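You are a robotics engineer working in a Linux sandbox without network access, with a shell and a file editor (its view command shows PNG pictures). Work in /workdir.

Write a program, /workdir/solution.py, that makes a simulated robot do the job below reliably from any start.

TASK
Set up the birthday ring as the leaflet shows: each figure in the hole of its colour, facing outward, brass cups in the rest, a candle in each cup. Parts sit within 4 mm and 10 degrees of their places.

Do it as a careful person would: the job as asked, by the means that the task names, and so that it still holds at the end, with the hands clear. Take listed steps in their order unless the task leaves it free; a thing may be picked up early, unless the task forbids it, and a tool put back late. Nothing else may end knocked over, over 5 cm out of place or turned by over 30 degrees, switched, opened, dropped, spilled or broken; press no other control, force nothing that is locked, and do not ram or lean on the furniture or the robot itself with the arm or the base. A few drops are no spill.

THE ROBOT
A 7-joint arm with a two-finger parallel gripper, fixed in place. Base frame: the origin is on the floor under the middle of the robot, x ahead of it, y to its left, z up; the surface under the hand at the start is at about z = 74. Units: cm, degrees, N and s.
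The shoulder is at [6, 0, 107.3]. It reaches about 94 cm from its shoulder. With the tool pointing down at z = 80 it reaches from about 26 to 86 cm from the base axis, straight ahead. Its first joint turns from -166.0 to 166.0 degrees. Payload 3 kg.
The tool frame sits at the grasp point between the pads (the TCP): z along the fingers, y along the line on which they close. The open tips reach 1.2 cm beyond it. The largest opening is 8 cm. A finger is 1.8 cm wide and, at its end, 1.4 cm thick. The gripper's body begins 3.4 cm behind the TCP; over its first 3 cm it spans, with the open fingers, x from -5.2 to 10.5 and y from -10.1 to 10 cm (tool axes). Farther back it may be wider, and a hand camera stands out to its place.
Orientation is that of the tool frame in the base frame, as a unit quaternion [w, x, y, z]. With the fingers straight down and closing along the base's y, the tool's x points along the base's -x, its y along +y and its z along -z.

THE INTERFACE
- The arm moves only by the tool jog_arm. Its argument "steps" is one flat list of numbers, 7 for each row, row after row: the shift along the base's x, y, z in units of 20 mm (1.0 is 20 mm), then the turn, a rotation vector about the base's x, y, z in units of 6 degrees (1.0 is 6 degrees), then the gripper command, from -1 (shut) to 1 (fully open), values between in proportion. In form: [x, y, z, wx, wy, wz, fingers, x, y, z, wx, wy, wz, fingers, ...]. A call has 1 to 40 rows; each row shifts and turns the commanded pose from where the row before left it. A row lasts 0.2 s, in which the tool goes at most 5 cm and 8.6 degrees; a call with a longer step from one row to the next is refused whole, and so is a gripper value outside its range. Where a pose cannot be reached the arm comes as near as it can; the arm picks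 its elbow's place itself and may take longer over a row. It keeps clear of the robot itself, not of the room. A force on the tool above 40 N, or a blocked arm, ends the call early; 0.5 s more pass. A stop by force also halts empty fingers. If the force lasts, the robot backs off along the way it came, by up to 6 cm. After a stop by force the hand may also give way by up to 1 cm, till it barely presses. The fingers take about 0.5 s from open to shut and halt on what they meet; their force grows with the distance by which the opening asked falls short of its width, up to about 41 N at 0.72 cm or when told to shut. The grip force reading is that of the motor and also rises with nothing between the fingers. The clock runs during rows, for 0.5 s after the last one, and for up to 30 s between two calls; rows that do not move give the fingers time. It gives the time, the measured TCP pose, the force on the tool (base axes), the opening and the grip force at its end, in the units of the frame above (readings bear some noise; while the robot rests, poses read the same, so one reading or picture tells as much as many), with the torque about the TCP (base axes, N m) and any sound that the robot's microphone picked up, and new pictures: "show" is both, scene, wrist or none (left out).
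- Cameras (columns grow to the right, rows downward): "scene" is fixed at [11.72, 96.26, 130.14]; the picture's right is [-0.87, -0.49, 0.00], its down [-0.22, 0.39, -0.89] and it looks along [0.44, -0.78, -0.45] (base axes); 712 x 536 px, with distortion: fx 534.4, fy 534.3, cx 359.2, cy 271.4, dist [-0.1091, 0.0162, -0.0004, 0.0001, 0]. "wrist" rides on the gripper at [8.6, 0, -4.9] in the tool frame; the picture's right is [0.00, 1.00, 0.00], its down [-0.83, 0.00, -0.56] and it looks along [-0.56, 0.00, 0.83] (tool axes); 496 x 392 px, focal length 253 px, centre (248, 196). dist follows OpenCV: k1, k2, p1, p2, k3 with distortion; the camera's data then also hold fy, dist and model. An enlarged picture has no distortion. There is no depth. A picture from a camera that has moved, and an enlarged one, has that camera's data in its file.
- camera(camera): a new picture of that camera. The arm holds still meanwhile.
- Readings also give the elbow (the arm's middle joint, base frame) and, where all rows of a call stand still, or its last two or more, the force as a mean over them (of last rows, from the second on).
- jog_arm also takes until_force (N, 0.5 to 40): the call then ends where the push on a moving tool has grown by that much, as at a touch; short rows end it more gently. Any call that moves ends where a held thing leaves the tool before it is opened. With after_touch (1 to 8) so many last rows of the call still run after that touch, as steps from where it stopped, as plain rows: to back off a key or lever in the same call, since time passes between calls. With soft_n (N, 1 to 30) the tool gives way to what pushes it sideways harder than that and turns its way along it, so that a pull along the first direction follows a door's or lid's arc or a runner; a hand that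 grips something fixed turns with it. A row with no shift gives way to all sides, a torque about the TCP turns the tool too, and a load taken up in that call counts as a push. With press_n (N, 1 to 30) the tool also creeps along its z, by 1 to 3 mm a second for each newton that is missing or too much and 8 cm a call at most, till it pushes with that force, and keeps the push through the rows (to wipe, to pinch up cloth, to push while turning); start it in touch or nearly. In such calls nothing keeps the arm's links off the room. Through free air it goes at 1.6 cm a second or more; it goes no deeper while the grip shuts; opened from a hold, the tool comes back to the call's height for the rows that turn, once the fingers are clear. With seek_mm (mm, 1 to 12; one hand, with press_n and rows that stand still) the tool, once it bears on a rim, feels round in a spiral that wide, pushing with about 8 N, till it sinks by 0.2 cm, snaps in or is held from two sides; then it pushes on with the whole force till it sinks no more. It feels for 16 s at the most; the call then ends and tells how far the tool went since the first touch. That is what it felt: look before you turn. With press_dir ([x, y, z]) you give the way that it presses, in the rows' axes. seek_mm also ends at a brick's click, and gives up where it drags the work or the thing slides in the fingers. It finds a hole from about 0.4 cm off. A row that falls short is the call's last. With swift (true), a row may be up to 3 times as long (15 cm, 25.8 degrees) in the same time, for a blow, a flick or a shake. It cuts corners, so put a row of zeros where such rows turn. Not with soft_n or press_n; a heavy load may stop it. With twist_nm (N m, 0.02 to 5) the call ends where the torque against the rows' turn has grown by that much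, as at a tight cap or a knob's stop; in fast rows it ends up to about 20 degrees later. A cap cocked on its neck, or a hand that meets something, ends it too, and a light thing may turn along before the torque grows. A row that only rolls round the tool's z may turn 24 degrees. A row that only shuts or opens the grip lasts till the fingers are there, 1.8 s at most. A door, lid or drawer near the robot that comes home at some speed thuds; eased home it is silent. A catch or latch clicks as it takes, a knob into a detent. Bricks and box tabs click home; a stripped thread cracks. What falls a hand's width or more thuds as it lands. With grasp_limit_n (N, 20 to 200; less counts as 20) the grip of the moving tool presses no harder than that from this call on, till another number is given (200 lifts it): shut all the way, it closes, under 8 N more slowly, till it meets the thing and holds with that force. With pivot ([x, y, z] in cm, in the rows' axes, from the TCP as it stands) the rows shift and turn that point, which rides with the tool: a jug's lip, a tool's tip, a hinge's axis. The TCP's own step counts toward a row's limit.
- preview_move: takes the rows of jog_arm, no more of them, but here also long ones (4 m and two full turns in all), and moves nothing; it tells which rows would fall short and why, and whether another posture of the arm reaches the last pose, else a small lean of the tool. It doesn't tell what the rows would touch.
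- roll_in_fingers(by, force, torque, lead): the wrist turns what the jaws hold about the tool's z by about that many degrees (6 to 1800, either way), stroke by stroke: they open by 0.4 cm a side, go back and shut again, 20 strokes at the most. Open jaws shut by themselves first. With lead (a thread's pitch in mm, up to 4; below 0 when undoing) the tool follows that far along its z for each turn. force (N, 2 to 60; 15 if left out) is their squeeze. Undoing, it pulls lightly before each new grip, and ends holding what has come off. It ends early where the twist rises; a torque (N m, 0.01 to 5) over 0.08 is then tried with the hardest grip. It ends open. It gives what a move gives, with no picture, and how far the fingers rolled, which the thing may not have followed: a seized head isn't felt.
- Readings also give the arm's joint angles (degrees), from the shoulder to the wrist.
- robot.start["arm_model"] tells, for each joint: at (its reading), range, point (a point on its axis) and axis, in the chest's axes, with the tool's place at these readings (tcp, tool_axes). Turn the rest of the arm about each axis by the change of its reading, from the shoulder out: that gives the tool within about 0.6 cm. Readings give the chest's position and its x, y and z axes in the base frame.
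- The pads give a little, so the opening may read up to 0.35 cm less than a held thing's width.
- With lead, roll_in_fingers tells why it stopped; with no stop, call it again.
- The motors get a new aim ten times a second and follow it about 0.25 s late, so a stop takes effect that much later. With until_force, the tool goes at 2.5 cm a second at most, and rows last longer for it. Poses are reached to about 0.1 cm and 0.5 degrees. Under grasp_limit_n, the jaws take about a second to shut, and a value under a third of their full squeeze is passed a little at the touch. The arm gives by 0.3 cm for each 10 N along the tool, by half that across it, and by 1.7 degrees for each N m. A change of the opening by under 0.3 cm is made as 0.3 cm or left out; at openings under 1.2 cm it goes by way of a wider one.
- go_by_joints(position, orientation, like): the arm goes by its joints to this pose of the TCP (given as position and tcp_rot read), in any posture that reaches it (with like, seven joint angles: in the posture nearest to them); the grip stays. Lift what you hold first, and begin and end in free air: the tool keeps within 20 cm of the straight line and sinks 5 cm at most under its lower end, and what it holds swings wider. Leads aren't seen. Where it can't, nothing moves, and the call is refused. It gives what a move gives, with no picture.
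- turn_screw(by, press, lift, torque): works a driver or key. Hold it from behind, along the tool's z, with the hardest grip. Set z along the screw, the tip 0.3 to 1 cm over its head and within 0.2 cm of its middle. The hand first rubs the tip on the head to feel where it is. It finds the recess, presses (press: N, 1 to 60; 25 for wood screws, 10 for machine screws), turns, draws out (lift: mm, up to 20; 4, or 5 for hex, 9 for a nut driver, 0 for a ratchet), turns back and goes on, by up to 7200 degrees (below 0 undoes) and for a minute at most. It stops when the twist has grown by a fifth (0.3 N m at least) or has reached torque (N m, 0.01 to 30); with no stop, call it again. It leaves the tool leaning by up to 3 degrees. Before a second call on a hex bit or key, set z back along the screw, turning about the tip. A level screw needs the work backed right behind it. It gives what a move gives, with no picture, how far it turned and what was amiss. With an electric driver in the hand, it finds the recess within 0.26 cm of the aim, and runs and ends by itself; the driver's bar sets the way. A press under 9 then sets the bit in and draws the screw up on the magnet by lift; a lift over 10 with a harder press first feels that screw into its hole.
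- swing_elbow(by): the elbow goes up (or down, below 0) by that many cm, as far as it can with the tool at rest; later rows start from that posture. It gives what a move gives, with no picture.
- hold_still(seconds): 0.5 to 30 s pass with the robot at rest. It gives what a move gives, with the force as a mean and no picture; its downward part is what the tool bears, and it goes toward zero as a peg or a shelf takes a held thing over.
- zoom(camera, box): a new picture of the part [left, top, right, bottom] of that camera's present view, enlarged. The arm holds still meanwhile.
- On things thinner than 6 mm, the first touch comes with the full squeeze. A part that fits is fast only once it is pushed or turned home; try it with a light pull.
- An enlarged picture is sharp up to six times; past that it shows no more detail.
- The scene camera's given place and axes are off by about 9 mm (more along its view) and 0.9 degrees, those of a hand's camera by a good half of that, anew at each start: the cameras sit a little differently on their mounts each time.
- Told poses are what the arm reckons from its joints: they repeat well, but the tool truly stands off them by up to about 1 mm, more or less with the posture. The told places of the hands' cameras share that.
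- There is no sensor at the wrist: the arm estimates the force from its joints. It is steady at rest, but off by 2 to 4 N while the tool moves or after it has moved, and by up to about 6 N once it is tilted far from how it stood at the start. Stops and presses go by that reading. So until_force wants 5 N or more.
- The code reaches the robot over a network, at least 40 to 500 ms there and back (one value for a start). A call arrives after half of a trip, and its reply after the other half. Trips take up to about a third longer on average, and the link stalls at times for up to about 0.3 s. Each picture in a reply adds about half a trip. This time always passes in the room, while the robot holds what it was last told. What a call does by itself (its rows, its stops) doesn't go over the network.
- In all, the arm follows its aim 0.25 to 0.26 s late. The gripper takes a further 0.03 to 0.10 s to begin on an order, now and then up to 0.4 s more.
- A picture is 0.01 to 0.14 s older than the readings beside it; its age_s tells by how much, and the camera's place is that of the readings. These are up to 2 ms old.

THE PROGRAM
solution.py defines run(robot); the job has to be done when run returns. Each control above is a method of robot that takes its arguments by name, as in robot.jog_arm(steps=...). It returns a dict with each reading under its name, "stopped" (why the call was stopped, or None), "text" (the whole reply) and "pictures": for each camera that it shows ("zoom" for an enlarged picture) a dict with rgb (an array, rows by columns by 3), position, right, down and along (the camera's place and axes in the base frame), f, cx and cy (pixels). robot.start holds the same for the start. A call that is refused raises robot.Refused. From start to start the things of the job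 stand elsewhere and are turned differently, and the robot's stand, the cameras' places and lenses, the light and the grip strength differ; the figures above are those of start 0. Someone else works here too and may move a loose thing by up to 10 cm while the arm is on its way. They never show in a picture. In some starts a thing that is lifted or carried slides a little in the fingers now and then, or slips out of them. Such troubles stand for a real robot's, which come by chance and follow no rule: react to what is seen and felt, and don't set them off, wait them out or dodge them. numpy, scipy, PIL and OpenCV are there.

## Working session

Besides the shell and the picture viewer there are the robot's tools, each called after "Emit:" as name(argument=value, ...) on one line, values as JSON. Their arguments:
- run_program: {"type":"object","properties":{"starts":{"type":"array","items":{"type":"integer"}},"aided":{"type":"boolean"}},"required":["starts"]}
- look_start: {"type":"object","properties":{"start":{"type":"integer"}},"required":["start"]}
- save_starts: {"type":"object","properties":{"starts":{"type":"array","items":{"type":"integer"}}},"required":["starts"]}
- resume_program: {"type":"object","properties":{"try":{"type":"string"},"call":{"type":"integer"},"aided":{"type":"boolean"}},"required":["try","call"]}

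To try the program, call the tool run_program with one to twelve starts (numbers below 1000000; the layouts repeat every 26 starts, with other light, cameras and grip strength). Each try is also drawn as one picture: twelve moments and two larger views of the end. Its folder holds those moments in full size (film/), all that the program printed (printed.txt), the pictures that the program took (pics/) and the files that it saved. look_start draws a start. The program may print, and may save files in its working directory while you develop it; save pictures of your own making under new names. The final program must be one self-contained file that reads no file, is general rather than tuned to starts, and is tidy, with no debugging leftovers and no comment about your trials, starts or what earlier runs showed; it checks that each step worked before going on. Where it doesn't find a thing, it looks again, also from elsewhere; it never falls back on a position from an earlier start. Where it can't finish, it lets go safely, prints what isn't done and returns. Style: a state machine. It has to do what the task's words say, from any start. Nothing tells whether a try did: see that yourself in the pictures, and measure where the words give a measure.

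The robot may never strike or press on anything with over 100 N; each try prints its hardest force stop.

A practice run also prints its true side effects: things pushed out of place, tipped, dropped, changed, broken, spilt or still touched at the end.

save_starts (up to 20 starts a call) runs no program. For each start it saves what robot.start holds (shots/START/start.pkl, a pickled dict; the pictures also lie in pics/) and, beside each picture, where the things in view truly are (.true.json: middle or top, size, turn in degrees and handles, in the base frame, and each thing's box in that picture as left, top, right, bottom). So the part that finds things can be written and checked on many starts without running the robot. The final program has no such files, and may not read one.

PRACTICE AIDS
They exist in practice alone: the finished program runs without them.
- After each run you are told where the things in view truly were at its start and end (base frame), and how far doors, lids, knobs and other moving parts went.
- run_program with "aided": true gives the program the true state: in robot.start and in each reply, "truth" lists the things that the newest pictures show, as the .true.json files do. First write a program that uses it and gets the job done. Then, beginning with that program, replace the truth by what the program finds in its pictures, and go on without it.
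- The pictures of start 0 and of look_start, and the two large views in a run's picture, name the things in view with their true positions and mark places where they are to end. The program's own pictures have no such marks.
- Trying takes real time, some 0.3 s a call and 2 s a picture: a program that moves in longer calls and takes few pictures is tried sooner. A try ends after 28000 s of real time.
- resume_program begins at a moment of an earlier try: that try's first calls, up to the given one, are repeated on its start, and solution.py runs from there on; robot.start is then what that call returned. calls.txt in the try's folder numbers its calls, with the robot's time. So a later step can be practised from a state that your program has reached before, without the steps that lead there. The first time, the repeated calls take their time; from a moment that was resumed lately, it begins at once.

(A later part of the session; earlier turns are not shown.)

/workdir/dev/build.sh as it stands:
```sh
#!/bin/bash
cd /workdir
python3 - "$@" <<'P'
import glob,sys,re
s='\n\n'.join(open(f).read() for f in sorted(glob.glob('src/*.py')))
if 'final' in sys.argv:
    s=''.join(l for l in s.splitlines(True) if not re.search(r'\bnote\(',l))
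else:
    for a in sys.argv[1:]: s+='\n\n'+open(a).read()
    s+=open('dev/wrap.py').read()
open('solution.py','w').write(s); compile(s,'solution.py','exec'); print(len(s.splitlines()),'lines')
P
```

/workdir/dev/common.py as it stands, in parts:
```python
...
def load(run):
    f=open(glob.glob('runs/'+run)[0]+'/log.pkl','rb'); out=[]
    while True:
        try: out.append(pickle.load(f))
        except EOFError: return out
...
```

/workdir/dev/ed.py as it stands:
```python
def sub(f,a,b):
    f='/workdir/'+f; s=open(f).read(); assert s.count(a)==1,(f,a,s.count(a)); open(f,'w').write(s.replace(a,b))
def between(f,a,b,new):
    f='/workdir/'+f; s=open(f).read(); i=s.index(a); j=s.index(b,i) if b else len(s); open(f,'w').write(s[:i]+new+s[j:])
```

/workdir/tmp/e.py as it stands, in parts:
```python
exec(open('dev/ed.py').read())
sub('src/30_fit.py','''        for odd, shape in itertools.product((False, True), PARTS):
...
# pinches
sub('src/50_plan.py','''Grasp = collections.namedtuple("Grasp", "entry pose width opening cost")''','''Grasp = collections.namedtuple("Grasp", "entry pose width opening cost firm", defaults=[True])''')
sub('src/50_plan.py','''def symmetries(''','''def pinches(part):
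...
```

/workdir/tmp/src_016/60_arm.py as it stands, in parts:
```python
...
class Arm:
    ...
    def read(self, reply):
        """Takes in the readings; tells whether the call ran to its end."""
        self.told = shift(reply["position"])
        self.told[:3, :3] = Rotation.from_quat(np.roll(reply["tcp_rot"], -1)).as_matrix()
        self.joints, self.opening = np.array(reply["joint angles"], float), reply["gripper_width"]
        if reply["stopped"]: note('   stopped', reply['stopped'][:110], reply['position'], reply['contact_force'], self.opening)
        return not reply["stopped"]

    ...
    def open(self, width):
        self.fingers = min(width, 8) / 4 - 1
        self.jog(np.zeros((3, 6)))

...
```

Emit:
run_program(starts=[520,1041,2603,5205,7806,10410,13011,26012,52013,78016,104017,260018], aided=false)

```text
start 520: the program crashed; ended at 0 s after 0 calls; force stops 0; side effects: none; picture: runs/018_start520/film.png
truly, at the start (base frame, cm): birthday ring middle [68.8, 14.5, 75.0], turned -101.0 degrees; wooden number middle [80.1, 39.7, 77.9], turned -72.0 degrees; wooden tree middle [46.7, 41.8, 75.0], turned -90.0 degrees; wooden toadstool middle [43.0, 34.1, 77.2], turned -149.0 degrees; wooden heart middle [75.1, 52.8, 77.3], turned -62.0 degrees; wooden star middle [69.6, 60.9, 77.5], turned -27.0 degrees; brass cup middle [41.2, -15.4, 75.6], turned -119.0 degrees; beeswax candle middle [64.3, -4.3, 79.0], turned -90.0 degrees; brass cup middle [77.4, -18.0, 75.6], turned -43.0 degrees; beeswax candle middle [64.3, -10.1, 79.0], turned -90.0 degrees; brass cup middle [49.4, -1.0, 75.6], turned 32.0 degrees; beeswax candle middle [64.3, -15.9, 79.0], turned -90.0 degrees; brass cup middle [49.8, -26.5, 75.6],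 turned -166.0 degrees; beeswax candle middle [64.3, -21.7, 79.0], turned -90.0 degrees; figure block middle [60.5, 42.0, 75.0], turned -90.0 degrees
truly, at the end (base frame, cm): birthday ring middle [68.8, 14.5, 75.0], turned -101.0 degrees; wooden number middle [80.1, 39.7, 77.9], turned -72.0 degrees; wooden tree middle [46.7, 41.8, 75.0], turned -90.0 degrees; wooden toadstool middle [43.0, 34.1, 77.2], turned -149.0 degrees; wooden heart middle [75.1, 52.8, 77.3], turned -62.0 degrees; wooden star middle [69.6, 60.9, 77.5], turned -27.0 degrees; brass cup middle [41.2, -15.4, 75.6], turned -119.0 degrees; beeswax candle middle [64.3, -4.3, 79.0], turned -90.0 degrees; brass cup middle [77.4, -18.0, 75.6], turned -43.0 degrees; beeswax candle middle [64.3, -10.1, 79.0], turned -90.0 degrees; brass cup middle [49.4, -1.0, 75.6], turned 32.0 degrees; beeswax candle middle [64.3, -15.9, 79.0], turned -90.0 degrees; brass cup middle [49.8, -26.5, 75.6], turned -166.0 degrees; beeswax candle middle [64.3, -21.7, 79.0], turned -90.0 degrees; figure block middle [60.5, 42.0, 75.0], turned -90.0 degrees
Traceback (most recent call last):
  File "solution.py", line 1695, in run
    Job(robot).run()
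    ~~~~~~~~~~~~~~^^
  File "solution.py", line 1341, in run
    state = state()
  File "solution.py", line 1449, in find_ring
    for view in self.tour([aimed(self.on_table(distance, first + bearing), 46, first + bearing, 5)]):
                ~~~~~~~~~^^^^^^^^^^^^^^^^^^^^^^^^^^^^^^^^^^^^^^^^^^^^^^^^^^^^^^^^^^^^^^^^^^^^^^^^^^^
  File "solution.py", line 1383, in tour
    self.travel(tool)
    ~~~~~~~~~~~^^^^^^
  File "solution.py", line 1371, in travel
    rise, joints = Planner(arm, self.world, held).route(target, load)
                   ~~~~~~~~~~~~~~~~~~~~~~~~~~~~~~~~~~~~^^^^^^^^^^^^^^
  File "solution.py", line 1202, in route
    for level in np.arange(min(arm.pose[2, 3], target[2, 3]), self.world.table + 50, 1.5) if reached[0] else ():
                                                              ^^^^^^^^^^^^^^^^
AttributeError: 'NoneType' object has no attribute 'table'

start 1041: the program crashed; ended at 0 s after 0 calls; force stops 0; side effects: none; picture: runs/018_start1041/film.png
truly, at the start (base frame, cm): birthday ring middle [65.1, 8.2, 75.0], turned -93.0 degrees; wooden number middle [63.4, 53.9, 77.9], turned -160.0 degrees; wooden tree middle [42.7, 27.4, 77.9], turned -56.0 degrees; wooden toadstool middle [45.6, 47.5, 77.2], turned -23.0 degrees; wooden heart middle [74.7, 29.9, 77.3], turned 53.0 degrees; wooden star middle [83.4, 44.5, 77.5], turned 41.0 degrees; brass cup middle [46.9, -3.3, 75.6], turned 37.0 degrees; beeswax candle middle [64.3, -9.3, 79.0], turned -90.0 degrees; brass cup middle [72.4, -13.2, 75.6], turned -53.0 degrees; beeswax candle middle [64.3, -15.1, 79.0], turned -90.0 degrees; brass cup middle [46.1, -9.4, 75.6], turned 16.0 degrees; beeswax candle middle [64.3, -20.9, 79.0], turned -90.0 degrees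; brass cup middle [72.2, -23.1, 75.6], turned -10.0 degrees; beeswax candle middle [64.3, -26.7, 79.0], turned -90.0 degrees; candle block middle [60.5, -18.0, 75.0], turned -90.0 degrees
truly, at the end (base frame, cm): birthday ring middle [65.1, 8.2, 75.0], turned -93.0 degrees; wooden number middle [63.4, 53.9, 77.9], turned -160.0 degrees; wooden tree middle [42.7, 27.4, 77.9], turned -56.0 degrees; wooden toadstool middle [45.6, 47.5, 77.2], turned -23.0 degrees; wooden heart middle [74.7, 29.9, 77.3], turned 53.0 degrees; wooden star middle [83.4, 44.5, 77.5], turned 41.0 degrees; brass cup middle [46.9, -3.3, 75.6], turned 37.0 degrees; beeswax candle middle [64.3, -9.3, 79.0], turned -90.0 degrees; brass cup middle [72.4, -13.2, 75.6], turned -53.0 degrees; beeswax candle middle [64.3, -15.1, 79.0], turned -90.0 degrees; brass cup middle [46.1, -9.4, 75.6], turned 16.0 degrees; beeswax candle middle [64.3, -20.9, 79.0], turned -90.0 degrees; brass cup middle [72.2, -23.1, 75.6], turned -10.0 degrees; beeswax candle middle [64.3, -26.7, 79.0], turned -90.0 degrees; candle block middle [60.5, -18.0, 75.0], turned -90.0 degrees
Traceback (most recent call last):
  File "solution.py", line 1695, in run
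    Job(robot).run()
    ~~~~~~~~~~~~~~^^
  File "solution.py", line 1341, in run
    state = state()
  File "solution.py", line 1449, in find_ring
    for view in self.tour([aimed(self.on_table(distance, first + bearing), 46, first + bearing, 5)]):
                ~~~~~~~~~^^^^^^^^^^^^^^^^^^^^^^^^^^^^^^^^^^^^^^^^^^^^^^^^^^^^^^^^^^^^^^^^^^^^^^^^^^^
  File "solution.py", line 1383, in tour
    self.travel(tool)
    ~~~~~~~~~~~^^^^^^
  File "solution.py", line 1371, in travel
    rise, joints = Planner(arm, self.world, held).route(target, load)
                   ~~~~~~~~~~~~~~~~~~~~~~~~~~~~~~~~~~~~^^^^^^^^^^^^^^
  File "solution.py", line 1202, in route
    for level in np.arange(min(arm.pose[2, 3], target[2, 3]), self.world.table + 50, 1.5) if reached[0] else ():
                                                              ^^^^^^^^^^^^^^^^
AttributeError: 'NoneType' object has no attribute 'table'

start 2603: the program crashed; ended at 0 s after 0 calls; force stops 0; side effects: none; picture: runs/018_start2603/film.png
truly, at the start (base frame, cm): birthday ring middle [52.9, 45.8, 75.0], turned -44.0 degrees; wooden number middle [22.8, 39.5, 77.9], turned -59.0 degrees; wooden tree middle [46.5, 65.3, 77.9], turned -71.0 degrees; wooden toadstool middle [30.3, 77.5, 77.2], turned -45.0 degrees; wooden heart middle [17.7, 71.1, 77.3], turned -47.0 degrees; wooden star middle [36.1, 33.0, 77.5], turned 170.0 degrees; brass cup middle [41.0, 26.0, 75.6], turned -153.0 degrees; beeswax candle middle [66.2, 31.8, 79.0], turned -45.0 degrees; brass cup middle [69.6, 35.4, 75.6], turned 115.0 degrees; beeswax candle middle [70.3, 27.7, 79.0], turned -45.0 degrees; brass cup middle [41.0, 17.7, 75.6], turned 9.0 degrees; beeswax candle middle [74.4, 23.6, 79.0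], turned -45.0 degrees; brass cup middle [84.9, 16.2, 75.6], turned 40.0 degrees; beeswax candle middle [78.5, 19.5, 79.0], turned -45.0 degrees; figure block middle [27.4, 62.9, 75.0], turned -35.0 degrees
truly, at the end (base frame, cm): birthday ring middle [52.9, 45.8, 75.0], turned -44.0 degrees; wooden number middle [22.8, 39.5, 77.9], turned -59.0 degrees; wooden tree middle [46.5, 65.3, 77.9], turned -71.0 degrees; wooden toadstool middle [30.3, 77.5, 77.2], turned -45.0 degrees; wooden heart middle [17.7, 71.1, 77.3], turned -47.0 degrees; wooden star middle [36.1, 33.0, 77.5], turned 170.0 degrees; brass cup middle [41.0, 26.0, 75.6], turned -153.0 degrees; beeswax candle middle [66.2, 31.8, 79.0], turned -45.0 degrees; brass cup middle [69.6, 35.4, 75.6], turned 115.0 degrees; beeswax candle middle [70.3, 27.7, 79.0], turned -45.0 degrees; brass cup middle [41.0, 17.7, 75.6], turned 9.0 degrees; beeswax candle middle [74.4, 23.6, 79.0], turned -45.0 degrees; brass cup middle [84.9, 16.2, 75.6], turned 40.0 degrees; beeswax candle middle [78.5, 19.5, 79.0], turned -45.0 degrees; figure block middle [27.4, 62.9, 75.0], turned -35.0 degrees
Traceback (most recent call last):
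  File "solution.py", line 1695, in run
    Job(robot).run()
    ~~~~~~~~~~~~~~^^
  File "solution.py", line 1341, in run
    state = state()
  File "solution.py", line 1449, in find_ring
    for view in self.tour([aimed(self.on_table(distance, first + bearing), 46, first + bearing, 5)]):
                ~~~~~~~~~^^^^^^^^^^^^^^^^^^^^^^^^^^^^^^^^^^^^^^^^^^^^^^^^^^^^^^^^^^^^^^^^^^^^^^^^^^^
  File "solution.py", line 1383, in tour
    self.travel(tool)
    ~~~~~~~~~~~^^^^^^
  File "solution.py", line 1371, in travel
    rise, joints = Planner(arm, self.world, held).route(target, load)
                   ~~~~~~~~~~~~~~~~~~~~~~~~~~~~~~~~~~~~^^^^^^^^^^^^^^
  File "solution.py", line 1202, in route
    for level in np.arange(min(arm.pose[2, 3], target[2, 3]), self.world.table + 50, 1.5) if reached[0] else ():
                                                              ^^^^^^^^^^^^^^^^
AttributeError: 'NoneType' object has no attribute 'table'

start 5205: the program crashed; ended at 0 s after 0 calls; force stops 0; side effects: none; picture: runs/018_start5205/film.png
truly, at the start (base frame, cm): birthday ring middle [62.7, 19.2, 75.0], turned 86.0 degrees; wooden number middle [72.1, 40.1, 77.9], turned 89.0 degrees; wooden tree middle [43.9, 36.2, 77.9], turned -103.0 degrees; wooden toadstool middle [74.7, 54.2, 77.2], turned -36.0 degrees; wooden heart middle [73.1, 45.6, 77.3], turned 179.0 degrees; wooden star middle [65.7, 65.0, 77.5], turned 66.0 degrees; brass cup middle [44.7, 2.9, 75.6], turned 173.0 degrees; beeswax candle middle [64.4, 0.7, 79.0], turned -90.0 degrees; brass cup middle [59.7, -25.0, 75.6], turned -40.0 degrees; beeswax candle middle [64.4, -5.1, 79.0], turned -90.0 degrees; brass cup middle [75.1, -2.6, 75.6], turned -66.0 degrees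; beeswax candle middle [64.4, -10.9, 79.0], turned -90.0 degrees; brass cup middle [74.7, -16.1, 75.6], turned 43.0 degrees; beeswax candle middle [64.4, -16.7, 79.0], turned -90.0 degrees
truly, at the end (base frame, cm): birthday ring middle [62.7, 19.2, 75.0], turned 86.0 degrees; wooden number middle [72.1, 40.1, 77.9], turned 89.0 degrees; wooden tree middle [43.9, 36.2, 77.9], turned -103.0 degrees; wooden toadstool middle [74.7, 54.2, 77.2], turned -36.0 degrees; wooden heart middle [73.1, 45.6, 77.3], turned 179.0 degrees; wooden star middle [65.7, 65.0, 77.5], turned 66.0 degrees; brass cup middle [44.7, 2.9, 75.6], turned 173.0 degrees; beeswax candle middle [64.4, 0.7, 79.0], turned -90.0 degrees; brass cup middle [59.7, -25.0, 75.6], turned -40.0 degrees; beeswax candle middle [64.4, -5.1, 79.0], turned -90.0 degrees; brass cup middle [75.1, -2.6, 75.6], turned -66.0 degrees; beeswax candle middle [64.4, -10.9, 79.0], turned -90.0 degrees; brass cup middle [74.7, -16.1, 75.6], turned 43.0 degrees; beeswax candle middle [64.4, -16.7, 79.0], turned -90.0 degrees
Traceback (most recent call last):
  File "solution.py", line 1695, in run
    Job(robot).run()
    ~~~~~~~~~~~~~~^^
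  File "solution.py", line 1341, in run
    state = state()
  File "solution.py", line 1449, in find_ring
    for view in self.tour([aimed(self.on_table(distance, first + bearing), 46, first + bearing, 5)]):
                ~~~~~~~~~^^^^^^^^^^^^^^^^^^^^^^^^^^^^^^^^^^^^^^^^^^^^^^^^^^^^^^^^^^^^^^^^^^^^^^^^^^^
  File "solution.py", line 1383, in tour
    self.travel(tool)
    ~~~~~~~~~~~^^^^^^
  File "solution.py", line 1371, in travel
    rise, joints = Planner(arm, self.world, held).route(target, load)
                   ~~~~~~~~~~~~~~~~~~~~~~~~~~~~~~~~~~~~^^^^^^^^^^^^^^
  File "solution.py", line 1202, in route
    for level in np.arange(min(arm.pose[2, 3], target[2, 3]), self.world.table + 50, 1.5) if reached[0] else ():
                                                              ^^^^^^^^^^^^^^^^
AttributeError: 'NoneType' object has no attribute 'table'

start 7806: the program crashed; ended at 0 s after 0 calls; force stops 0; side effects: none; picture: runs/018_start7806/film.png
truly, at the start (base frame, cm): birthday ring middle [71.5, 21.0, 75.0], turned 89.0 degrees; wooden number middle [44.7, 16.8, 77.9], turned -110.0 degrees; wooden tree middle [77.7, 41.5, 77.9], turned 40.0 degrees; wooden toadstool middle [41.1, 48.5, 77.2], turned 62.0 degrees; wooden heart middle [51.1, 21.6, 77.3], turned -32.0 degrees; wooden star middle [49.4, 55.3, 77.5], turned -129.0 degrees; brass cup middle [52.3, 13.1, 75.6], turned 20.0 degrees; beeswax candle middle [63.4, 1.3, 79.0], turned -94.0 degrees; brass cup middle [61.0, -21.7, 75.6], turned 0.0 degrees; beeswax candle middle [62.9, -4.5, 79.0], turned -94.0 degrees; brass cup middle [79.5, -1.9, 75.6], turned -87.0 degrees; beeswax candle middle [62.5, -10.3, 79.0], turned -94.0 degrees; brass cup middle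 [75.8, -14.7, 75.6], turned -85.0 degrees; beeswax candle middle [62.0, -16.1, 79.0], turned -94.0 degrees; figure block middle [60.5, 47.0, 75.0], turned -90.0 degrees; candle block middle [58.9, -7.1, 75.0], turned -94.0 degrees
truly, at the end (base frame, cm): birthday ring middle [71.5, 21.0, 75.0], turned 89.0 degrees; wooden number middle [44.7, 16.8, 77.9], turned -110.0 degrees; wooden tree middle [77.7, 41.5, 77.9], turned 40.0 degrees; wooden toadstool middle [41.1, 48.5, 77.2], turned 62.0 degrees; wooden heart middle [51.1, 21.6, 77.3], turned -32.0 degrees; wooden star middle [49.4, 55.3, 77.5], turned -129.0 degrees; brass cup middle [52.3, 13.1, 75.6], turned 20.0 degrees; beeswax candle middle [63.4, 1.3, 79.0], turned -94.0 degrees; brass cup middle [61.0, -21.7, 75.6], turned 0.0 degrees; beeswax candle middle [62.9, -4.5, 79.0], turned -94.0 degrees; brass cup middle [79.5, -1.9, 75.6], turned -87.0 degrees; beeswax candle middle [62.5, -10.3, 79.0], turned -94.0 degrees; brass cup middle [75.8, -14.7, 75.6], turned -85.0 degrees; beeswax candle middle [62.0, -16.1, 79.0], turned -94.0 degrees; figure block middle [60.5, 47.0, 75.0], turned -90.0 degrees; candle block middle [58.9, -7.1, 75.0], turned -94.0 degrees
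Traceback (most recent call last):
  File "solution.py", line 1695, in run
    Job(robot).run()
    ~~~~~~~~~~~~~~^^
  File "solution.py", line 1341, in run
    state = state()
  File "solution.py", line 1449, in find_ring
    for view in self.tour([aimed(self.on_table(distance, first + bearing), 46, first + bearing, 5)]):
                ~~~~~~~~~^^^^^^^^^^^^^^^^^^^^^^^^^^^^^^^^^^^^^^^^^^^^^^^^^^^^^^^^^^^^^^^^^^^^^^^^^^^
  File "solution.py", line 1383, in tour
    self.travel(tool)
    ~~~~~~~~~~~^^^^^^
  File "solution.py", line 1371, in travel
    rise, joints = Planner(arm, self.world, held).route(target, load)
                   ~~~~~~~~~~~~~~~~~~~~~~~~~~~~~~~~~~~~^^^^^^^^^^^^^^
  File "solution.py", line 1202, in route
    for level in np.arange(min(arm.pose[2, 3], target[2, 3]), self.world.table + 50, 1.5) if reached[0] else ():
                                                              ^^^^^^^^^^^^^^^^
AttributeError: 'NoneType' object has no attribute 'table'

start 10410: the program crashed; ended at 0 s after 0 calls; force stops 0; side effects: none; picture: runs/018_start10410/film.png
truly, at the start (base frame, cm): birthday ring middle [68.6, 25.4, 75.0], turned -85.0 degrees; wooden number middle [50.1, 53.5, 77.9], turned 154.0 degrees; wooden tree middle [53.7, 71.0, 77.9], turned 123.0 degrees; wooden toadstool middle [43.5, 26.4, 77.2], turned -173.0 degrees; wooden heart middle [73.0, 43.7, 77.3], turned 51.0 degrees; wooden star middle [48.0, 37.9, 77.5], turned 147.0 degrees; brass cup middle [70.9, 5.0, 75.6], turned -128.0 degrees; beeswax candle middle [61.0, 6.7, 79.0], turned -88.0 degrees; brass cup middle [70.5, -3.9, 75.6], turned -77.0 degrees; beeswax candle middle [61.2, 0.9, 79.0], turned -88.0 degrees; brass cup middle [47.8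, -11.1, 75.6], turned -154.0 degrees; beeswax candle middle [61.5, -4.9, 79.0], turned -88.0 degrees; brass cup middle [70.8, -19.2, 75.6], turned -93.0 degrees; beeswax candle middle [61.7, -10.7, 79.0], turned -88.0 degrees; candle block middle [57.6, -2.2, 75.0], turned -88.0 degrees; figure block middle [60.5, 52.0, 75.0], turned -90.0 degrees
truly, at the end (base frame, cm): birthday ring middle [68.6, 25.4, 75.0], turned -85.0 degrees; wooden number middle [50.1, 53.5, 77.9], turned 154.0 degrees; wooden tree middle [53.7, 71.0, 77.9], turned 123.0 degrees; wooden toadstool middle [43.5, 26.4, 77.2], turned -173.0 degrees; wooden heart middle [73.0, 43.7, 77.3], turned 51.0 degrees; wooden star middle [48.0, 37.9, 77.5], turned 147.0 degrees; brass cup middle [70.9, 5.0, 75.6], turned -128.0 degrees; beeswax candle middle [61.0, 6.7, 79.0], turned -88.0 degrees; brass cup middle [70.5, -3.9, 75.6], turned -77.0 degrees; beeswax candle middle [61.2, 0.9, 79.0], turned -88.0 degrees; brass cup middle [47.8, -11.1, 75.6], turned -154.0 degrees; beeswax candle middle [61.5, -4.9, 79.0], turned -88.0 degrees; brass cup middle [70.8, -19.2, 75.6], turned -93.0 degrees; beeswax candle middle [61.7, -10.7, 79.0], turned -88.0 degrees; candle block middle [57.6, -2.2, 75.0], turned -88.0 degrees; figure block middle [60.5, 52.0, 75.0], turned -90.0 degrees
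Traceback (most recent call last):
  File "solution.py", line 1695, in run
    Job(robot).run()
    ~~~~~~~~~~~~~~^^
  File "solution.py", line 1341, in run
    state = state()
  File "solution.py", line 1449, in find_ring
    for view in self.tour([aimed(self.on_table(distance, first + bearing), 46, first + bearing, 5)]):
                ~~~~~~~~~^^^^^^^^^^^^^^^^^^^^^^^^^^^^^^^^^^^^^^^^^^^^^^^^^^^^^^^^^^^^^^^^^^^^^^^^^^^
  File "solution.py", line 1383, in tour
    self.travel(tool)
    ~~~~~~~~~~~^^^^^^
  File "solution.py", line 1371, in travel
    rise, joints = Planner(arm, self.world, held).route(target, load)
                   ~~~~~~~~~~~~~~~~~~~~~~~~~~~~~~~~~~~~^^^^^^^^^^^^^^
  File "solution.py", line 1202, in route
    for level in np.arange(min(arm.pose[2, 3], target[2, 3]), self.world.table + 50, 1.5) if reached[0] else ():
                                                              ^^^^^^^^^^^^^^^^
AttributeError: 'NoneType' object has no attribute 'table'

start 13011: the program crashed; ended at 0 s after 0 calls; force stops 0; side effects: none; picture: runs/018_start13011/film.png
truly, at the start (base frame, cm): birthday ring middle [66.1, 18.5, 75.0], turned -91.0 degrees; wooden number middle [71.1, 63.0, 77.9], turned -50.0 degrees; wooden tree middle [74.6, 40.2, 77.9], turned -24.0 degrees; wooden toadstool middle [47.3, 58.9, 77.2], turned -103.0 degrees; wooden heart middle [48.0, 49.8, 77.3], turned -18.0 degrees; wooden star middle [43.9, 42.1, 77.5], turned 126.0 degrees; brass cup middle [38.9, 3.0, 75.6], turned 23.0 degrees; beeswax candle middle [64.3, 0.7, 79.0], turned -90.0 degrees; brass cup middle [62.1, -26.3, 75.6], turned 49.0 degrees; beeswax candle middle [64.3, -5.1, 79.0], turned -90.0 degrees; brass cup middle [79.4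, -6.0, 75.6], turned -98.0 degrees; beeswax candle middle [64.3, -10.9, 79.0], turned -90.0 degrees; brass cup middle [45.7, -6.0, 75.6], turned 67.0 degrees; beeswax candle middle [64.3, -16.7, 79.0], turned -90.0 degrees; candle block middle [60.5, -8.0, 75.0], turned -90.0 degrees
truly, at the end (base frame, cm): birthday ring middle [66.1, 18.5, 75.0], turned -91.0 degrees; wooden number middle [71.1, 63.0, 77.9], turned -50.0 degrees; wooden tree middle [74.6, 40.2, 77.9], turned -24.0 degrees; wooden toadstool middle [47.3, 58.9, 77.2], turned -103.0 degrees; wooden heart middle [48.0, 49.8, 77.3], turned -18.0 degrees; wooden star middle [43.9, 42.1, 77.5], turned 126.0 degrees; brass cup middle [38.9, 3.0, 75.6], turned 23.0 degrees; beeswax candle middle [64.3, 0.7, 79.0], turned -90.0 degrees; brass cup middle [62.1, -26.3, 75.6], turned 49.0 degrees; beeswax candle middle [64.3, -5.1, 79.0], turned -90.0 degrees; brass cup middle [79.4, -6.0, 75.6], turned -98.0 degrees; beeswax candle middle [64.3, -10.9, 79.0], turned -90.0 degrees; brass cup middle [45.7, -6.0, 75.6], turned 67.0 degrees; beeswax candle middle [64.3, -16.7, 79.0], turned -90.0 degrees; candle block middle [60.5, -8.0, 75.0], turned -90.0 degrees
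Traceback (most recent call last):
  File "solution.py", line 1695, in run
    Job(robot).run()
    ~~~~~~~~~~~~~~^^
  File "solution.py", line 1341, in run
    state = state()
  File "solution.py", line 1449, in find_ring
    for view in self.tour([aimed(self.on_table(distance, first + bearing), 46, first + bearing, 5)]):
                ~~~~~~~~~^^^^^^^^^^^^^^^^^^^^^^^^^^^^^^^^^^^^^^^^^^^^^^^^^^^^^^^^^^^^^^^^^^^^^^^^^^^
  File "solution.py", line 1383, in tour
    self.travel(tool)
    ~~~~~~~~~~~^^^^^^
  File "solution.py", line 1371, in travel
    rise, joints = Planner(arm, self.world, held).route(target, load)
                   ~~~~~~~~~~~~~~~~~~~~~~~~~~~~~~~~~~~~^^^^^^^^^^^^^^
  File "solution.py", line 1202, in route
    for level in np.arange(min(arm.pose[2, 3], target[2, 3]), self.world.table + 50, 1.5) if reached[0] else ():
                                                              ^^^^^^^^^^^^^^^^
AttributeError: 'NoneType' object has no attribute 'table'

start 26012: the program crashed; ended at 0 s after 0 calls; force stops 0; side effects: none; picture: runs/018_start26012/film.png
truly, at the start (base frame, cm): birthday ring middle [66.7, 19.3, 75.0], turned -95.0 degrees; wooden number middle [71.0, 48.7, 74.9], turned -89.0 degrees; wooden tree middle [73.8, 58.1, 77.9], turned -142.0 degrees; wooden toadstool middle [74.0, 41.0, 77.2], turned -33.0 degrees; wooden heart middle [43.3, 25.8, 77.3], turned -174.0 degrees; wooden star middle [66.0, 62.2, 77.5], turned 68.0 degrees; brass cup middle [49.1, -12.6, 75.6], turned 174.0 degrees; beeswax candle middle [64.2, -1.5, 79.0], turned -90.0 degrees; brass cup middle [74.6, 1.7, 75.6], turned 158.0 degrees; beeswax candle middle [64.3, -7.3, 79.0], turned -90.0 degrees; brass cup middle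 [49.3, -5.1, 75.6], turned 97.0 degrees; beeswax candle middle [64.3, -13.1, 79.0], turned -90.0 degrees; brass cup middle [79.7, -5.7, 75.6], turned 26.0 degrees; beeswax candle middle [64.3, -18.9, 79.0], turned -90.0 degrees; figure block middle [58.7, 46.1, 75.0], turned -95.0 degrees; candle block middle [60.5, -10.2, 75.0], turned -90.0 degrees
truly, at the end (base frame, cm): birthday ring middle [66.7, 19.3, 75.0], turned -95.0 degrees; wooden number middle [71.0, 48.7, 74.9], turned -89.0 degrees; wooden tree middle [73.8, 58.1, 77.9], turned -142.0 degrees; wooden toadstool middle [74.0, 41.0, 77.2], turned -33.0 degrees; wooden heart middle [43.3, 25.8, 77.3], turned -174.0 degrees; wooden star middle [66.0, 62.2, 77.5], turned 68.0 degrees; brass cup middle [49.1, -12.6, 75.6], turned 174.0 degrees; beeswax candle middle [64.2, -1.5, 79.0], turned -90.0 degrees; brass cup middle [74.6, 1.7, 75.6], turned 158.0 degrees; beeswax candle middle [64.3, -7.3, 79.0], turned -90.0 degrees; brass cup middle [49.3, -5.1, 75.6], turned 97.0 degrees; beeswax candle middle [64.3, -13.1, 79.0], turned -90.0 degrees; brass cup middle [79.7, -5.7, 75.6], turned 26.0 degrees; beeswax candle middle [64.3, -18.9, 79.0], turned -90.0 degrees; figure block middle [58.7, 46.1, 75.0], turned -95.0 degrees; candle block middle [60.5, -10.2, 75.0], turned -90.0 degrees
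Traceback (most recent call last):
  File "solution.py", line 1695, in run
    Job(robot).run()
    ~~~~~~~~~~~~~~^^
  File "solution.py", line 1341, in run
    state = state()
  File "solution.py", line 1449, in find_ring
    for view in self.tour([aimed(self.on_table(distance, first + bearing), 46, first + bearing, 5)]):
                ~~~~~~~~~^^^^^^^^^^^^^^^^^^^^^^^^^^^^^^^^^^^^^^^^^^^^^^^^^^^^^^^^^^^^^^^^^^^^^^^^^^^
  File "solution.py", line 1383, in tour
    self.travel(tool)
    ~~~~~~~~~~~^^^^^^
  File "solution.py", line 1371, in travel
    rise, joints = Planner(arm, self.world, held).route(target, load)
                   ~~~~~~~~~~~~~~~~~~~~~~~~~~~~~~~~~~~~^^^^^^^^^^^^^^
  File "solution.py", line 1202, in route
    for level in np.arange(min(arm.pose[2, 3], target[2, 3]), self.world.table + 50, 1.5) if reached[0] else ():
                                                              ^^^^^^^^^^^^^^^^
AttributeError: 'NoneType' object has no attribute 'table'

start 52013: the program crashed; ended at 0 s after 0 calls; force stops 0; side effects: none; picture: runs/018_start52013/film.png
truly, at the start (base frame, cm): birthday ring middle [67.4, -10.5, 75.0], turned -101.0 degrees; wooden number middle [44.6, 18.7, 77.9], turned 155.0 degrees; wooden tree middle [37.3, 1.0, 77.9], turned 34.0 degrees; wooden toadstool middle [76.2, 29.2, 77.2], turned 33.0 degrees; wooden heart middle [72.7, 19.1, 75.0], turned 102.0 degrees; wooden star middle [47.9, 27.9, 77.5], turned 50.0 degrees; brass cup middle [47.9, -24.9, 75.6], turned -33.0 degrees; beeswax candle middle [64.3, -29.3, 79.0], turned -90.0 degrees; brass cup middle [74.2, -33.2, 75.6], turned 27.0 degrees; beeswax candle middle [64.3, -35.1, 79.0], turned -90.0 degrees; brass cup middle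 [77.3, -45.1, 75.6], turned -66.0 degrees; beeswax candle middle [64.3, -40.9, 79.0], turned -90.0 degrees; brass cup middle [46.8, -32.9, 75.6], turned 55.0 degrees; beeswax candle middle [64.3, -46.7, 79.0], turned -90.0 degrees; candle block middle [60.5, -38.0, 75.0], turned -90.0 degrees
truly, at the end (base frame, cm): birthday ring middle [67.4, -10.5, 75.0], turned -101.0 degrees; wooden number middle [44.6, 18.7, 77.9], turned 155.0 degrees; wooden tree middle [37.3, 1.0, 77.9], turned 34.0 degrees; wooden toadstool middle [76.2, 29.2, 77.2], turned 33.0 degrees; wooden heart middle [72.7, 19.1, 75.0], turned 102.0 degrees; wooden star middle [47.9, 27.9, 77.5], turned 50.0 degrees; brass cup middle [47.9, -24.9, 75.6], turned -33.0 degrees; beeswax candle middle [64.3, -29.3, 79.0], turned -90.0 degrees; brass cup middle [74.2, -33.2, 75.6], turned 27.0 degrees; beeswax candle middle [64.3, -35.1, 79.0], turned -90.0 degrees; brass cup middle [77.3, -45.1, 75.6], turned -66.0 degrees; beeswax candle middle [64.3, -40.9, 79.0], turned -90.0 degrees; brass cup middle [46.8, -32.9, 75.6], turned 55.0 degrees; beeswax candle middle [64.3, -46.7, 79.0], turned -90.0 degrees; candle block middle [60.5, -38.0, 75.0], turned -90.0 degrees
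Traceback (most recent call last):
  File "solution.py", line 1695, in run
    Job(robot).run()
    ~~~~~~~~~~~~~~^^
  File "solution.py", line 1341, in run
    state = state()
  File "solution.py", line 1449, in find_ring
    for view in self.tour([aimed(self.on_table(distance, first + bearing), 46, first + bearing, 5)]):
                ~~~~~~~~~^^^^^^^^^^^^^^^^^^^^^^^^^^^^^^^^^^^^^^^^^^^^^^^^^^^^^^^^^^^^^^^^^^^^^^^^^^^
  File "solution.py", line 1383, in tour
    self.travel(tool)
    ~~~~~~~~~~~^^^^^^
  File "solution.py", line 1371, in travel
    rise, joints = Planner(arm, self.world, held).route(target, load)
                   ~~~~~~~~~~~~~~~~~~~~~~~~~~~~~~~~~~~~^^^^^^^^^^^^^^
  File "solution.py", line 1202, in route
    for level in np.arange(min(arm.pose[2, 3], target[2, 3]), self.world.table + 50, 1.5) if reached[0] else ():
                                                              ^^^^^^^^^^^^^^^^
AttributeError: 'NoneType' object has no attribute 'table'

start 78016: the program crashed; ended at 0 s after 0 calls; force stops 0; side effects: none; picture: runs/018_start78016/film.png
truly, at the start (base frame, cm): birthday ring middle [66.6, 9.6, 75.0], turned -81.0 degrees; wooden number middle [50.3, 27.9, 77.9], turned 45.0 degrees; wooden tree middle [74.1, 39.7, 77.9], turned 118.0 degrees; wooden toadstool middle [72.9, 30.8, 77.2], turned 109.0 degrees; wooden heart middle [47.0, 15.2, 77.3], turned -137.0 degrees; wooden star middle [80.8, 45.3, 77.5], turned 29.0 degrees; brass cup middle [36.0, -14.5, 75.6], turned 25.0 degrees; beeswax candle middle [64.3, -9.3, 79.0], turned -90.0 degrees; brass cup middle [76.1, -9.9, 75.6], turned 118.0 degrees; beeswax candle middle [64.3, -15.1, 79.0], turned -90.0 degrees; brass cup middle [46.0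, -30.3, 75.6], turned -104.0 degrees; beeswax candle middle [64.3, -20.9, 79.0], turned -90.0 degrees; brass cup middle [67.9, -36.7, 75.6], turned -138.0 degrees; beeswax candle middle [64.3, -26.7, 79.0], turned -90.0 degrees; candle block middle [60.5, -18.0, 75.0], turned -90.0 degrees
truly, at the end (base frame, cm): birthday ring middle [66.6, 9.6, 75.0], turned -81.0 degrees; wooden number middle [50.3, 27.9, 77.9], turned 45.0 degrees; wooden tree middle [74.1, 39.7, 77.9], turned 118.0 degrees; wooden toadstool middle [72.9, 30.8, 77.2], turned 109.0 degrees; wooden heart middle [47.0, 15.2, 77.3], turned -137.0 degrees; wooden star middle [80.8, 45.3, 77.5], turned 29.0 degrees; brass cup middle [36.0, -14.5, 75.6], turned 25.0 degrees; beeswax candle middle [64.3, -9.3, 79.0], turned -90.0 degrees; brass cup middle [76.1, -9.9, 75.6], turned 118.0 degrees; beeswax candle middle [64.3, -15.1, 79.0], turned -90.0 degrees; brass cup middle [46.0, -30.3, 75.6], turned -104.0 degrees; beeswax candle middle [64.3, -20.9, 79.0], turned -90.0 degrees; brass cup middle [67.9, -36.7, 75.6], turned -138.0 degrees; beeswax candle middle [64.3, -26.7, 79.0], turned -90.0 degrees; candle block middle [60.5, -18.0, 75.0], turned -90.0 degrees
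Traceback (most recent call last):
  File "solution.py", line 1695, in run
    Job(robot).run()
    ~~~~~~~~~~~~~~^^
  File "solution.py", line 1341, in run
    state = state()
  File "solution.py", line 1449, in find_ring
    for view in self.tour([aimed(self.on_table(distance, first + bearing), 46, first + bearing, 5)]):
                ~~~~~~~~~^^^^^^^^^^^^^^^^^^^^^^^^^^^^^^^^^^^^^^^^^^^^^^^^^^^^^^^^^^^^^^^^^^^^^^^^^^^
  File "solution.py", line 1383, in tour
    self.travel(tool)
    ~~~~~~~~~~~^^^^^^
  File "solution.py", line 1371, in travel
    rise, joints = Planner(arm, self.world, held).route(target, load)
                   ~~~~~~~~~~~~~~~~~~~~~~~~~~~~~~~~~~~~^^^^^^^^^^^^^^
  File "solution.py", line 1202, in route
    for level in np.arange(min(arm.pose[2, 3], target[2, 3]), self.world.table + 50, 1.5) if reached[0] else ():
                                                              ^^^^^^^^^^^^^^^^
AttributeError: 'NoneType' object has no attribute 'table'

start 104017: the program crashed; ended at 0 s after 0 calls; force stops 0; side effects: none; picture: runs/018_start104017/film.png
truly, at the start (base frame, cm): birthday ring middle [56.5, 4.4, 75.0], turned -94.0 degrees; wooden number middle [77.2, 29.6, 77.9], turned 123.0 degrees; wooden tree middle [62.8, 48.0, 77.9], turned 73.0 degrees; wooden toadstool middle [74.8, 18.0, 77.2], turned 96.0 degrees; wooden heart middle [49.2, 35.7, 75.0], turned -97.0 degrees; wooden star middle [40.3, 25.3, 77.5], turned 144.0 degrees; brass cup middle [79.2, -40.3, 75.6], turned -63.0 degrees; beeswax candle middle [63.9, -13.0, 79.0], turned -89.0 degrees; brass cup middle [75.9, -0.3, 75.6], turned -170.0 degrees; beeswax candle middle [64.0, -18.8, 79.0], turned -89.0 degrees; brass cup middle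 [72.4, -22.1, 75.6], turned 29.0 degrees; beeswax candle middle [64.2, -24.6, 79.0], turned -89.0 degrees; brass cup middle [45.3, -30.5, 75.6], turned -131.0 degrees; beeswax candle middle [64.3, -30.4, 79.0], turned -89.0 degrees; figure block middle [60.8, 31.0, 75.0], turned -96.0 degrees
truly, at the end (base frame, cm): birthday ring middle [56.5, 4.4, 75.0], turned -94.0 degrees; wooden number middle [77.2, 29.6, 77.9], turned 123.0 degrees; wooden tree middle [62.8, 48.0, 77.9], turned 73.0 degrees; wooden toadstool middle [74.8, 18.0, 77.2], turned 96.0 degrees; wooden heart middle [49.2, 35.7, 75.0], turned -97.0 degrees; wooden star middle [40.3, 25.3, 77.5], turned 144.0 degrees; brass cup middle [79.2, -40.3, 75.6], turned -63.0 degrees; beeswax candle middle [63.9, -13.0, 79.0], turned -89.0 degrees; brass cup middle [75.9, -0.3, 75.6], turned -170.0 degrees; beeswax candle middle [64.0, -18.8, 79.0], turned -89.0 degrees; brass cup middle [72.4, -22.1, 75.6], turned 29.0 degrees; beeswax candle middle [64.2, -24.6, 79.0], turned -89.0 degrees; brass cup middle [45.3, -30.5, 75.6], turned -131.0 degrees; beeswax candle middle [64.3, -30.4, 79.0], turned -89.0 degrees; figure block middle [60.8, 31.0, 75.0], turned -96.0 degrees
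Traceback (most recent call last):
  File "solution.py", line 1695, in run
    Job(robot).run()
    ~~~~~~~~~~~~~~^^
  File "solution.py", line 1341, in run
    state = state()
  File "solution.py", line 1449, in find_ring
    for view in self.tour([aimed(self.on_table(distance, first + bearing), 46, first + bearing, 5)]):
                ~~~~~~~~~^^^^^^^^^^^^^^^^^^^^^^^^^^^^^^^^^^^^^^^^^^^^^^^^^^^^^^^^^^^^^^^^^^^^^^^^^^^
  File "solution.py", line 1383, in tour
    self.travel(tool)
    ~~~~~~~~~~~^^^^^^
  File "solution.py", line 1371, in travel
    rise, joints = Planner(arm, self.world, held).route(target, load)
                   ~~~~~~~~~~~~~~~~~~~~~~~~~~~~~~~~~~~~^^^^^^^^^^^^^^
  File "solution.py", line 1202, in route
    for level in np.arange(min(arm.pose[2, 3], target[2, 3]), self.world.table + 50, 1.5) if reached[0] else ():
                                                              ^^^^^^^^^^^^^^^^
AttributeError: 'NoneType' object has no attribute 'table'

start 260018: the program crashed; ended at 0 s after 0 calls; force stops 0; side effects: none; picture: runs/018_start260018/film.png
truly, at the start (base frame, cm): birthday ring middle [66.6, 19.6, 75.0], turned 6.0 degrees; wooden number middle [43.6, 41.4, 77.9], turned -81.0 degrees; wooden tree middle [46.1, 50.1, 77.9], turned 57.0 degrees; wooden toadstool middle [59.6, 67.6, 77.2], turned 34.0 degrees; wooden heart middle [65.0, 65.1, 75.0], turned 155.0 degrees; wooden star middle [80.2, 44.0, 77.5], turned 119.0 degrees; brass cup middle [44.9, 6.9, 75.6], turned -19.0 degrees; beeswax candle middle [69.3, 0.7, 79.0], turned -90.0 degrees; brass cup middle [75.1, -9.7, 75.6], turned -91.0 degrees; beeswax candle middle [69.3, -5.1, 79.0], turned -90.0 degrees; brass cup middle [76.0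, 2.6, 75.6], turned -91.0 degrees; beeswax candle middle [69.3, -10.9, 79.0], turned -90.0 degrees; brass cup middle [78.1, -21.4, 75.6], turned 139.0 degrees; beeswax candle middle [69.3, -16.7, 79.0], turned -90.0 degrees; candle block middle [65.5, -8.0, 75.0], turned -90.0 degrees
truly, at the end (base frame, cm): birthday ring middle [66.6, 19.6, 75.0], turned 6.0 degrees; wooden number middle [43.6, 41.4, 77.9], turned -81.0 degrees; wooden tree middle [46.1, 50.1, 77.9], turned 57.0 degrees; wooden toadstool middle [59.6, 67.6, 77.2], turned 34.0 degrees; wooden heart middle [65.0, 65.1, 75.0], turned 155.0 degrees; wooden star middle [80.2, 44.0, 77.5], turned 119.0 degrees; brass cup middle [44.9, 6.9, 75.6], turned -19.0 degrees; beeswax candle middle [69.3, 0.7, 79.0], turned -90.0 degrees; brass cup middle [75.1, -9.7, 75.6], turned -91.0 degrees; beeswax candle middle [69.3, -5.1, 79.0], turned -90.0 degrees; brass cup middle [76.0, 2.6, 75.6], turned -91.0 degrees; beeswax candle middle [69.3, -10.9, 79.0], turned -90.0 degrees; brass cup middle [78.1, -21.4, 75.6], turned 139.0 degrees; beeswax candle middle [69.3, -16.7, 79.0], turned -90.0 degrees; candle block middle [65.5, -8.0, 75.0], turned -90.0 degrees
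Traceback (most recent call last):
  File "solution.py", line 1695, in run
    Job(robot).run()
    ~~~~~~~~~~~~~~^^
  File "solution.py", line 1341, in run
    state = state()
  File "solution.py", line 1449, in find_ring
    for view in self.tour([aimed(self.on_table(distance, first + bearing), 46, first + bearing, 5)]):
                ~~~~~~~~~^^^^^^^^^^^^^^^^^^^^^^^^^^^^^^^^^^^^^^^^^^^^^^^^^^^^^^^^^^^^^^^^^^^^^^^^^^^
  File "solution.py", line 1383, in tour
    self.travel(tool)
    ~~~~~~~~~~~^^^^^^
  File "solution.py", line 1371, in travel
    rise, joints = Planner(arm, self.world, held).route(target, load)
                   ~~~~~~~~~~~~~~~~~~~~~~~~~~~~~~~~~~~~^^^^^^^^^^^^^^
  File "solution.py", line 1202, in route
    for level in np.arange(min(arm.pose[2, 3], target[2, 3]), self.world.table + 50, 1.5) if reached[0] else ():
                                                              ^^^^^^^^^^^^^^^^
AttributeError: 'NoneType' object has no attribute 'table'
```

```bash
cd /workdir && python3 - <<'P'
exec(open('dev/ed.py').read())
sub('src/50_plan.py','self.world.table + 50, 1.5)','TABLE + 50, 1.5)')
P
dev/build.sh final; grep -n 'world' src/50_plan.py; cat dev/replay.py
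```

```text
1695 lines
110:    def __init__(self, arm, world, *left_out):
111:        self.arm, self.world = arm, world
112:        heights = np.full([round(2 * self.REACH / self.CELL) + 1] * 2, world.table if world else TABLE, np.float32)
113:        for thing in world.besides(*left_out) if world else ():
167:        spots = self.world.spots + self.world.table * Z
171:        for thing in self.world.besides(part):
"""replays a run with its own solution.py; dumps the job's state at each state change"""
import sys,pickle,os,numpy as np
run=sys.argv[1]; d=f'/workdir/runs/{run}'
src=open(d+'/solution.py').read().split('# ==== development wrapper')[0]
G={}; exec(src,G)
f=open(d+'/log.pkl','rb')
class R:
    class Refused(Exception): pass
    n=0
    start=pickle.load(f)[2]
    def __getattr__(s,name):
        def call(**kw):
            nm,k,out=pickle.load(f); assert nm==name,(nm,name,R.n)
            if isinstance(out,str): raise R.Refused(out)
            R.n+=1; return out
        return call
out=open(d+'/states.pkl','wb')
def note(*a):
    if a[0] in('--','hold','pre','check'):
        w=job.world; T=lambda t:(t.shape.name,t.pose.copy(),t.hole,t.shape.boxes)
        pickle.dump(dict(n=R.n,what=a[1] if a[0]=='--' else '#'+a[0],step=job.step and (job.step[0].name,job.step[1]),part=job.part and T(job.part),grasp=job.grasp and tuple(job.grasp),goal=job.goal,direct=job.direct,
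            things=w and [T(t) for t in w.things],border=w and w.border,spots=w and w.spots,table=w and w.table,mount=job.arm.mount,gains=job.arm.gains,joints=job.arm.joints,pose=job.arm.pose,opening=job.arm.opening),out)
G['note']=note; G['print']=lambda *a:None
job=G['Job'](R()); job.run(); print(run,'ok',R.n)
```

```bash
cd /workdir && cat > dev/smoke.py <<'P'
"""runs the present solution.py against the replies of a recorded run"""
import sys,pickle
run=sys.argv[1]; f=open(f'/workdir/runs/{run}/log.pkl','rb'); L=[]
while True:
    try: L.append(pickle.load(f))
    except EOFError: break
G={'note':lambda *a:None}; exec(open('/workdir/solution.py').read().split('# ==== development wrapper')[0],G)
class R:
    class Refused(Exception): pass
    i=1; odd=0; start=last=L[0][2]
    def __getattr__(s,name):
        def call(**kw):
            if name in('zoom','hold_still'):
                while L[R.i][0]!=name: R.i+=1; R.odd+=1
            elif L[R.i][0]!=name:
                R.odd+=1
                if L[R.i][0]=='hold_still' or L[R.i+1][0]!=name: return R.last
                R.i+=1
            out=L[R.i][2]; R.i+=1
            if isinstance(out,str): raise R.Refused(out)
            if name!='zoom': R.last=out
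            return out
        return call
G['run'](R()); print(run,R.i,len(L),'mismatches',R.odd)
P
nproc; for r in 016_start106 016_start126 016_start129 016_start113; do (timeout 500 python3 dev/smoke.py $r 2>&1 | tail -4 | cut -c1-200) & done; wait
```

```text
2
look_around: a move fell short
look_around: a move fell short
Not done: cup at hole 4, cup at hole 7, cup at hole 9, candle at hole 2, candle at hole 4, candle at hole 7, candle at hole 9
016_start106 238 393 mismatches 157
approach: the cup is not seen where it was
The ring is set up.
016_start126 407 407 mismatches 0
look_around: a move fell short
look_around: a swing was stopped
The ring is set up.
016_start129 423 423 mismatches 14
approach: a move was stopped
approach: a move fell short
The ring is set up.
016_start113 532 532 mismatches 50
```

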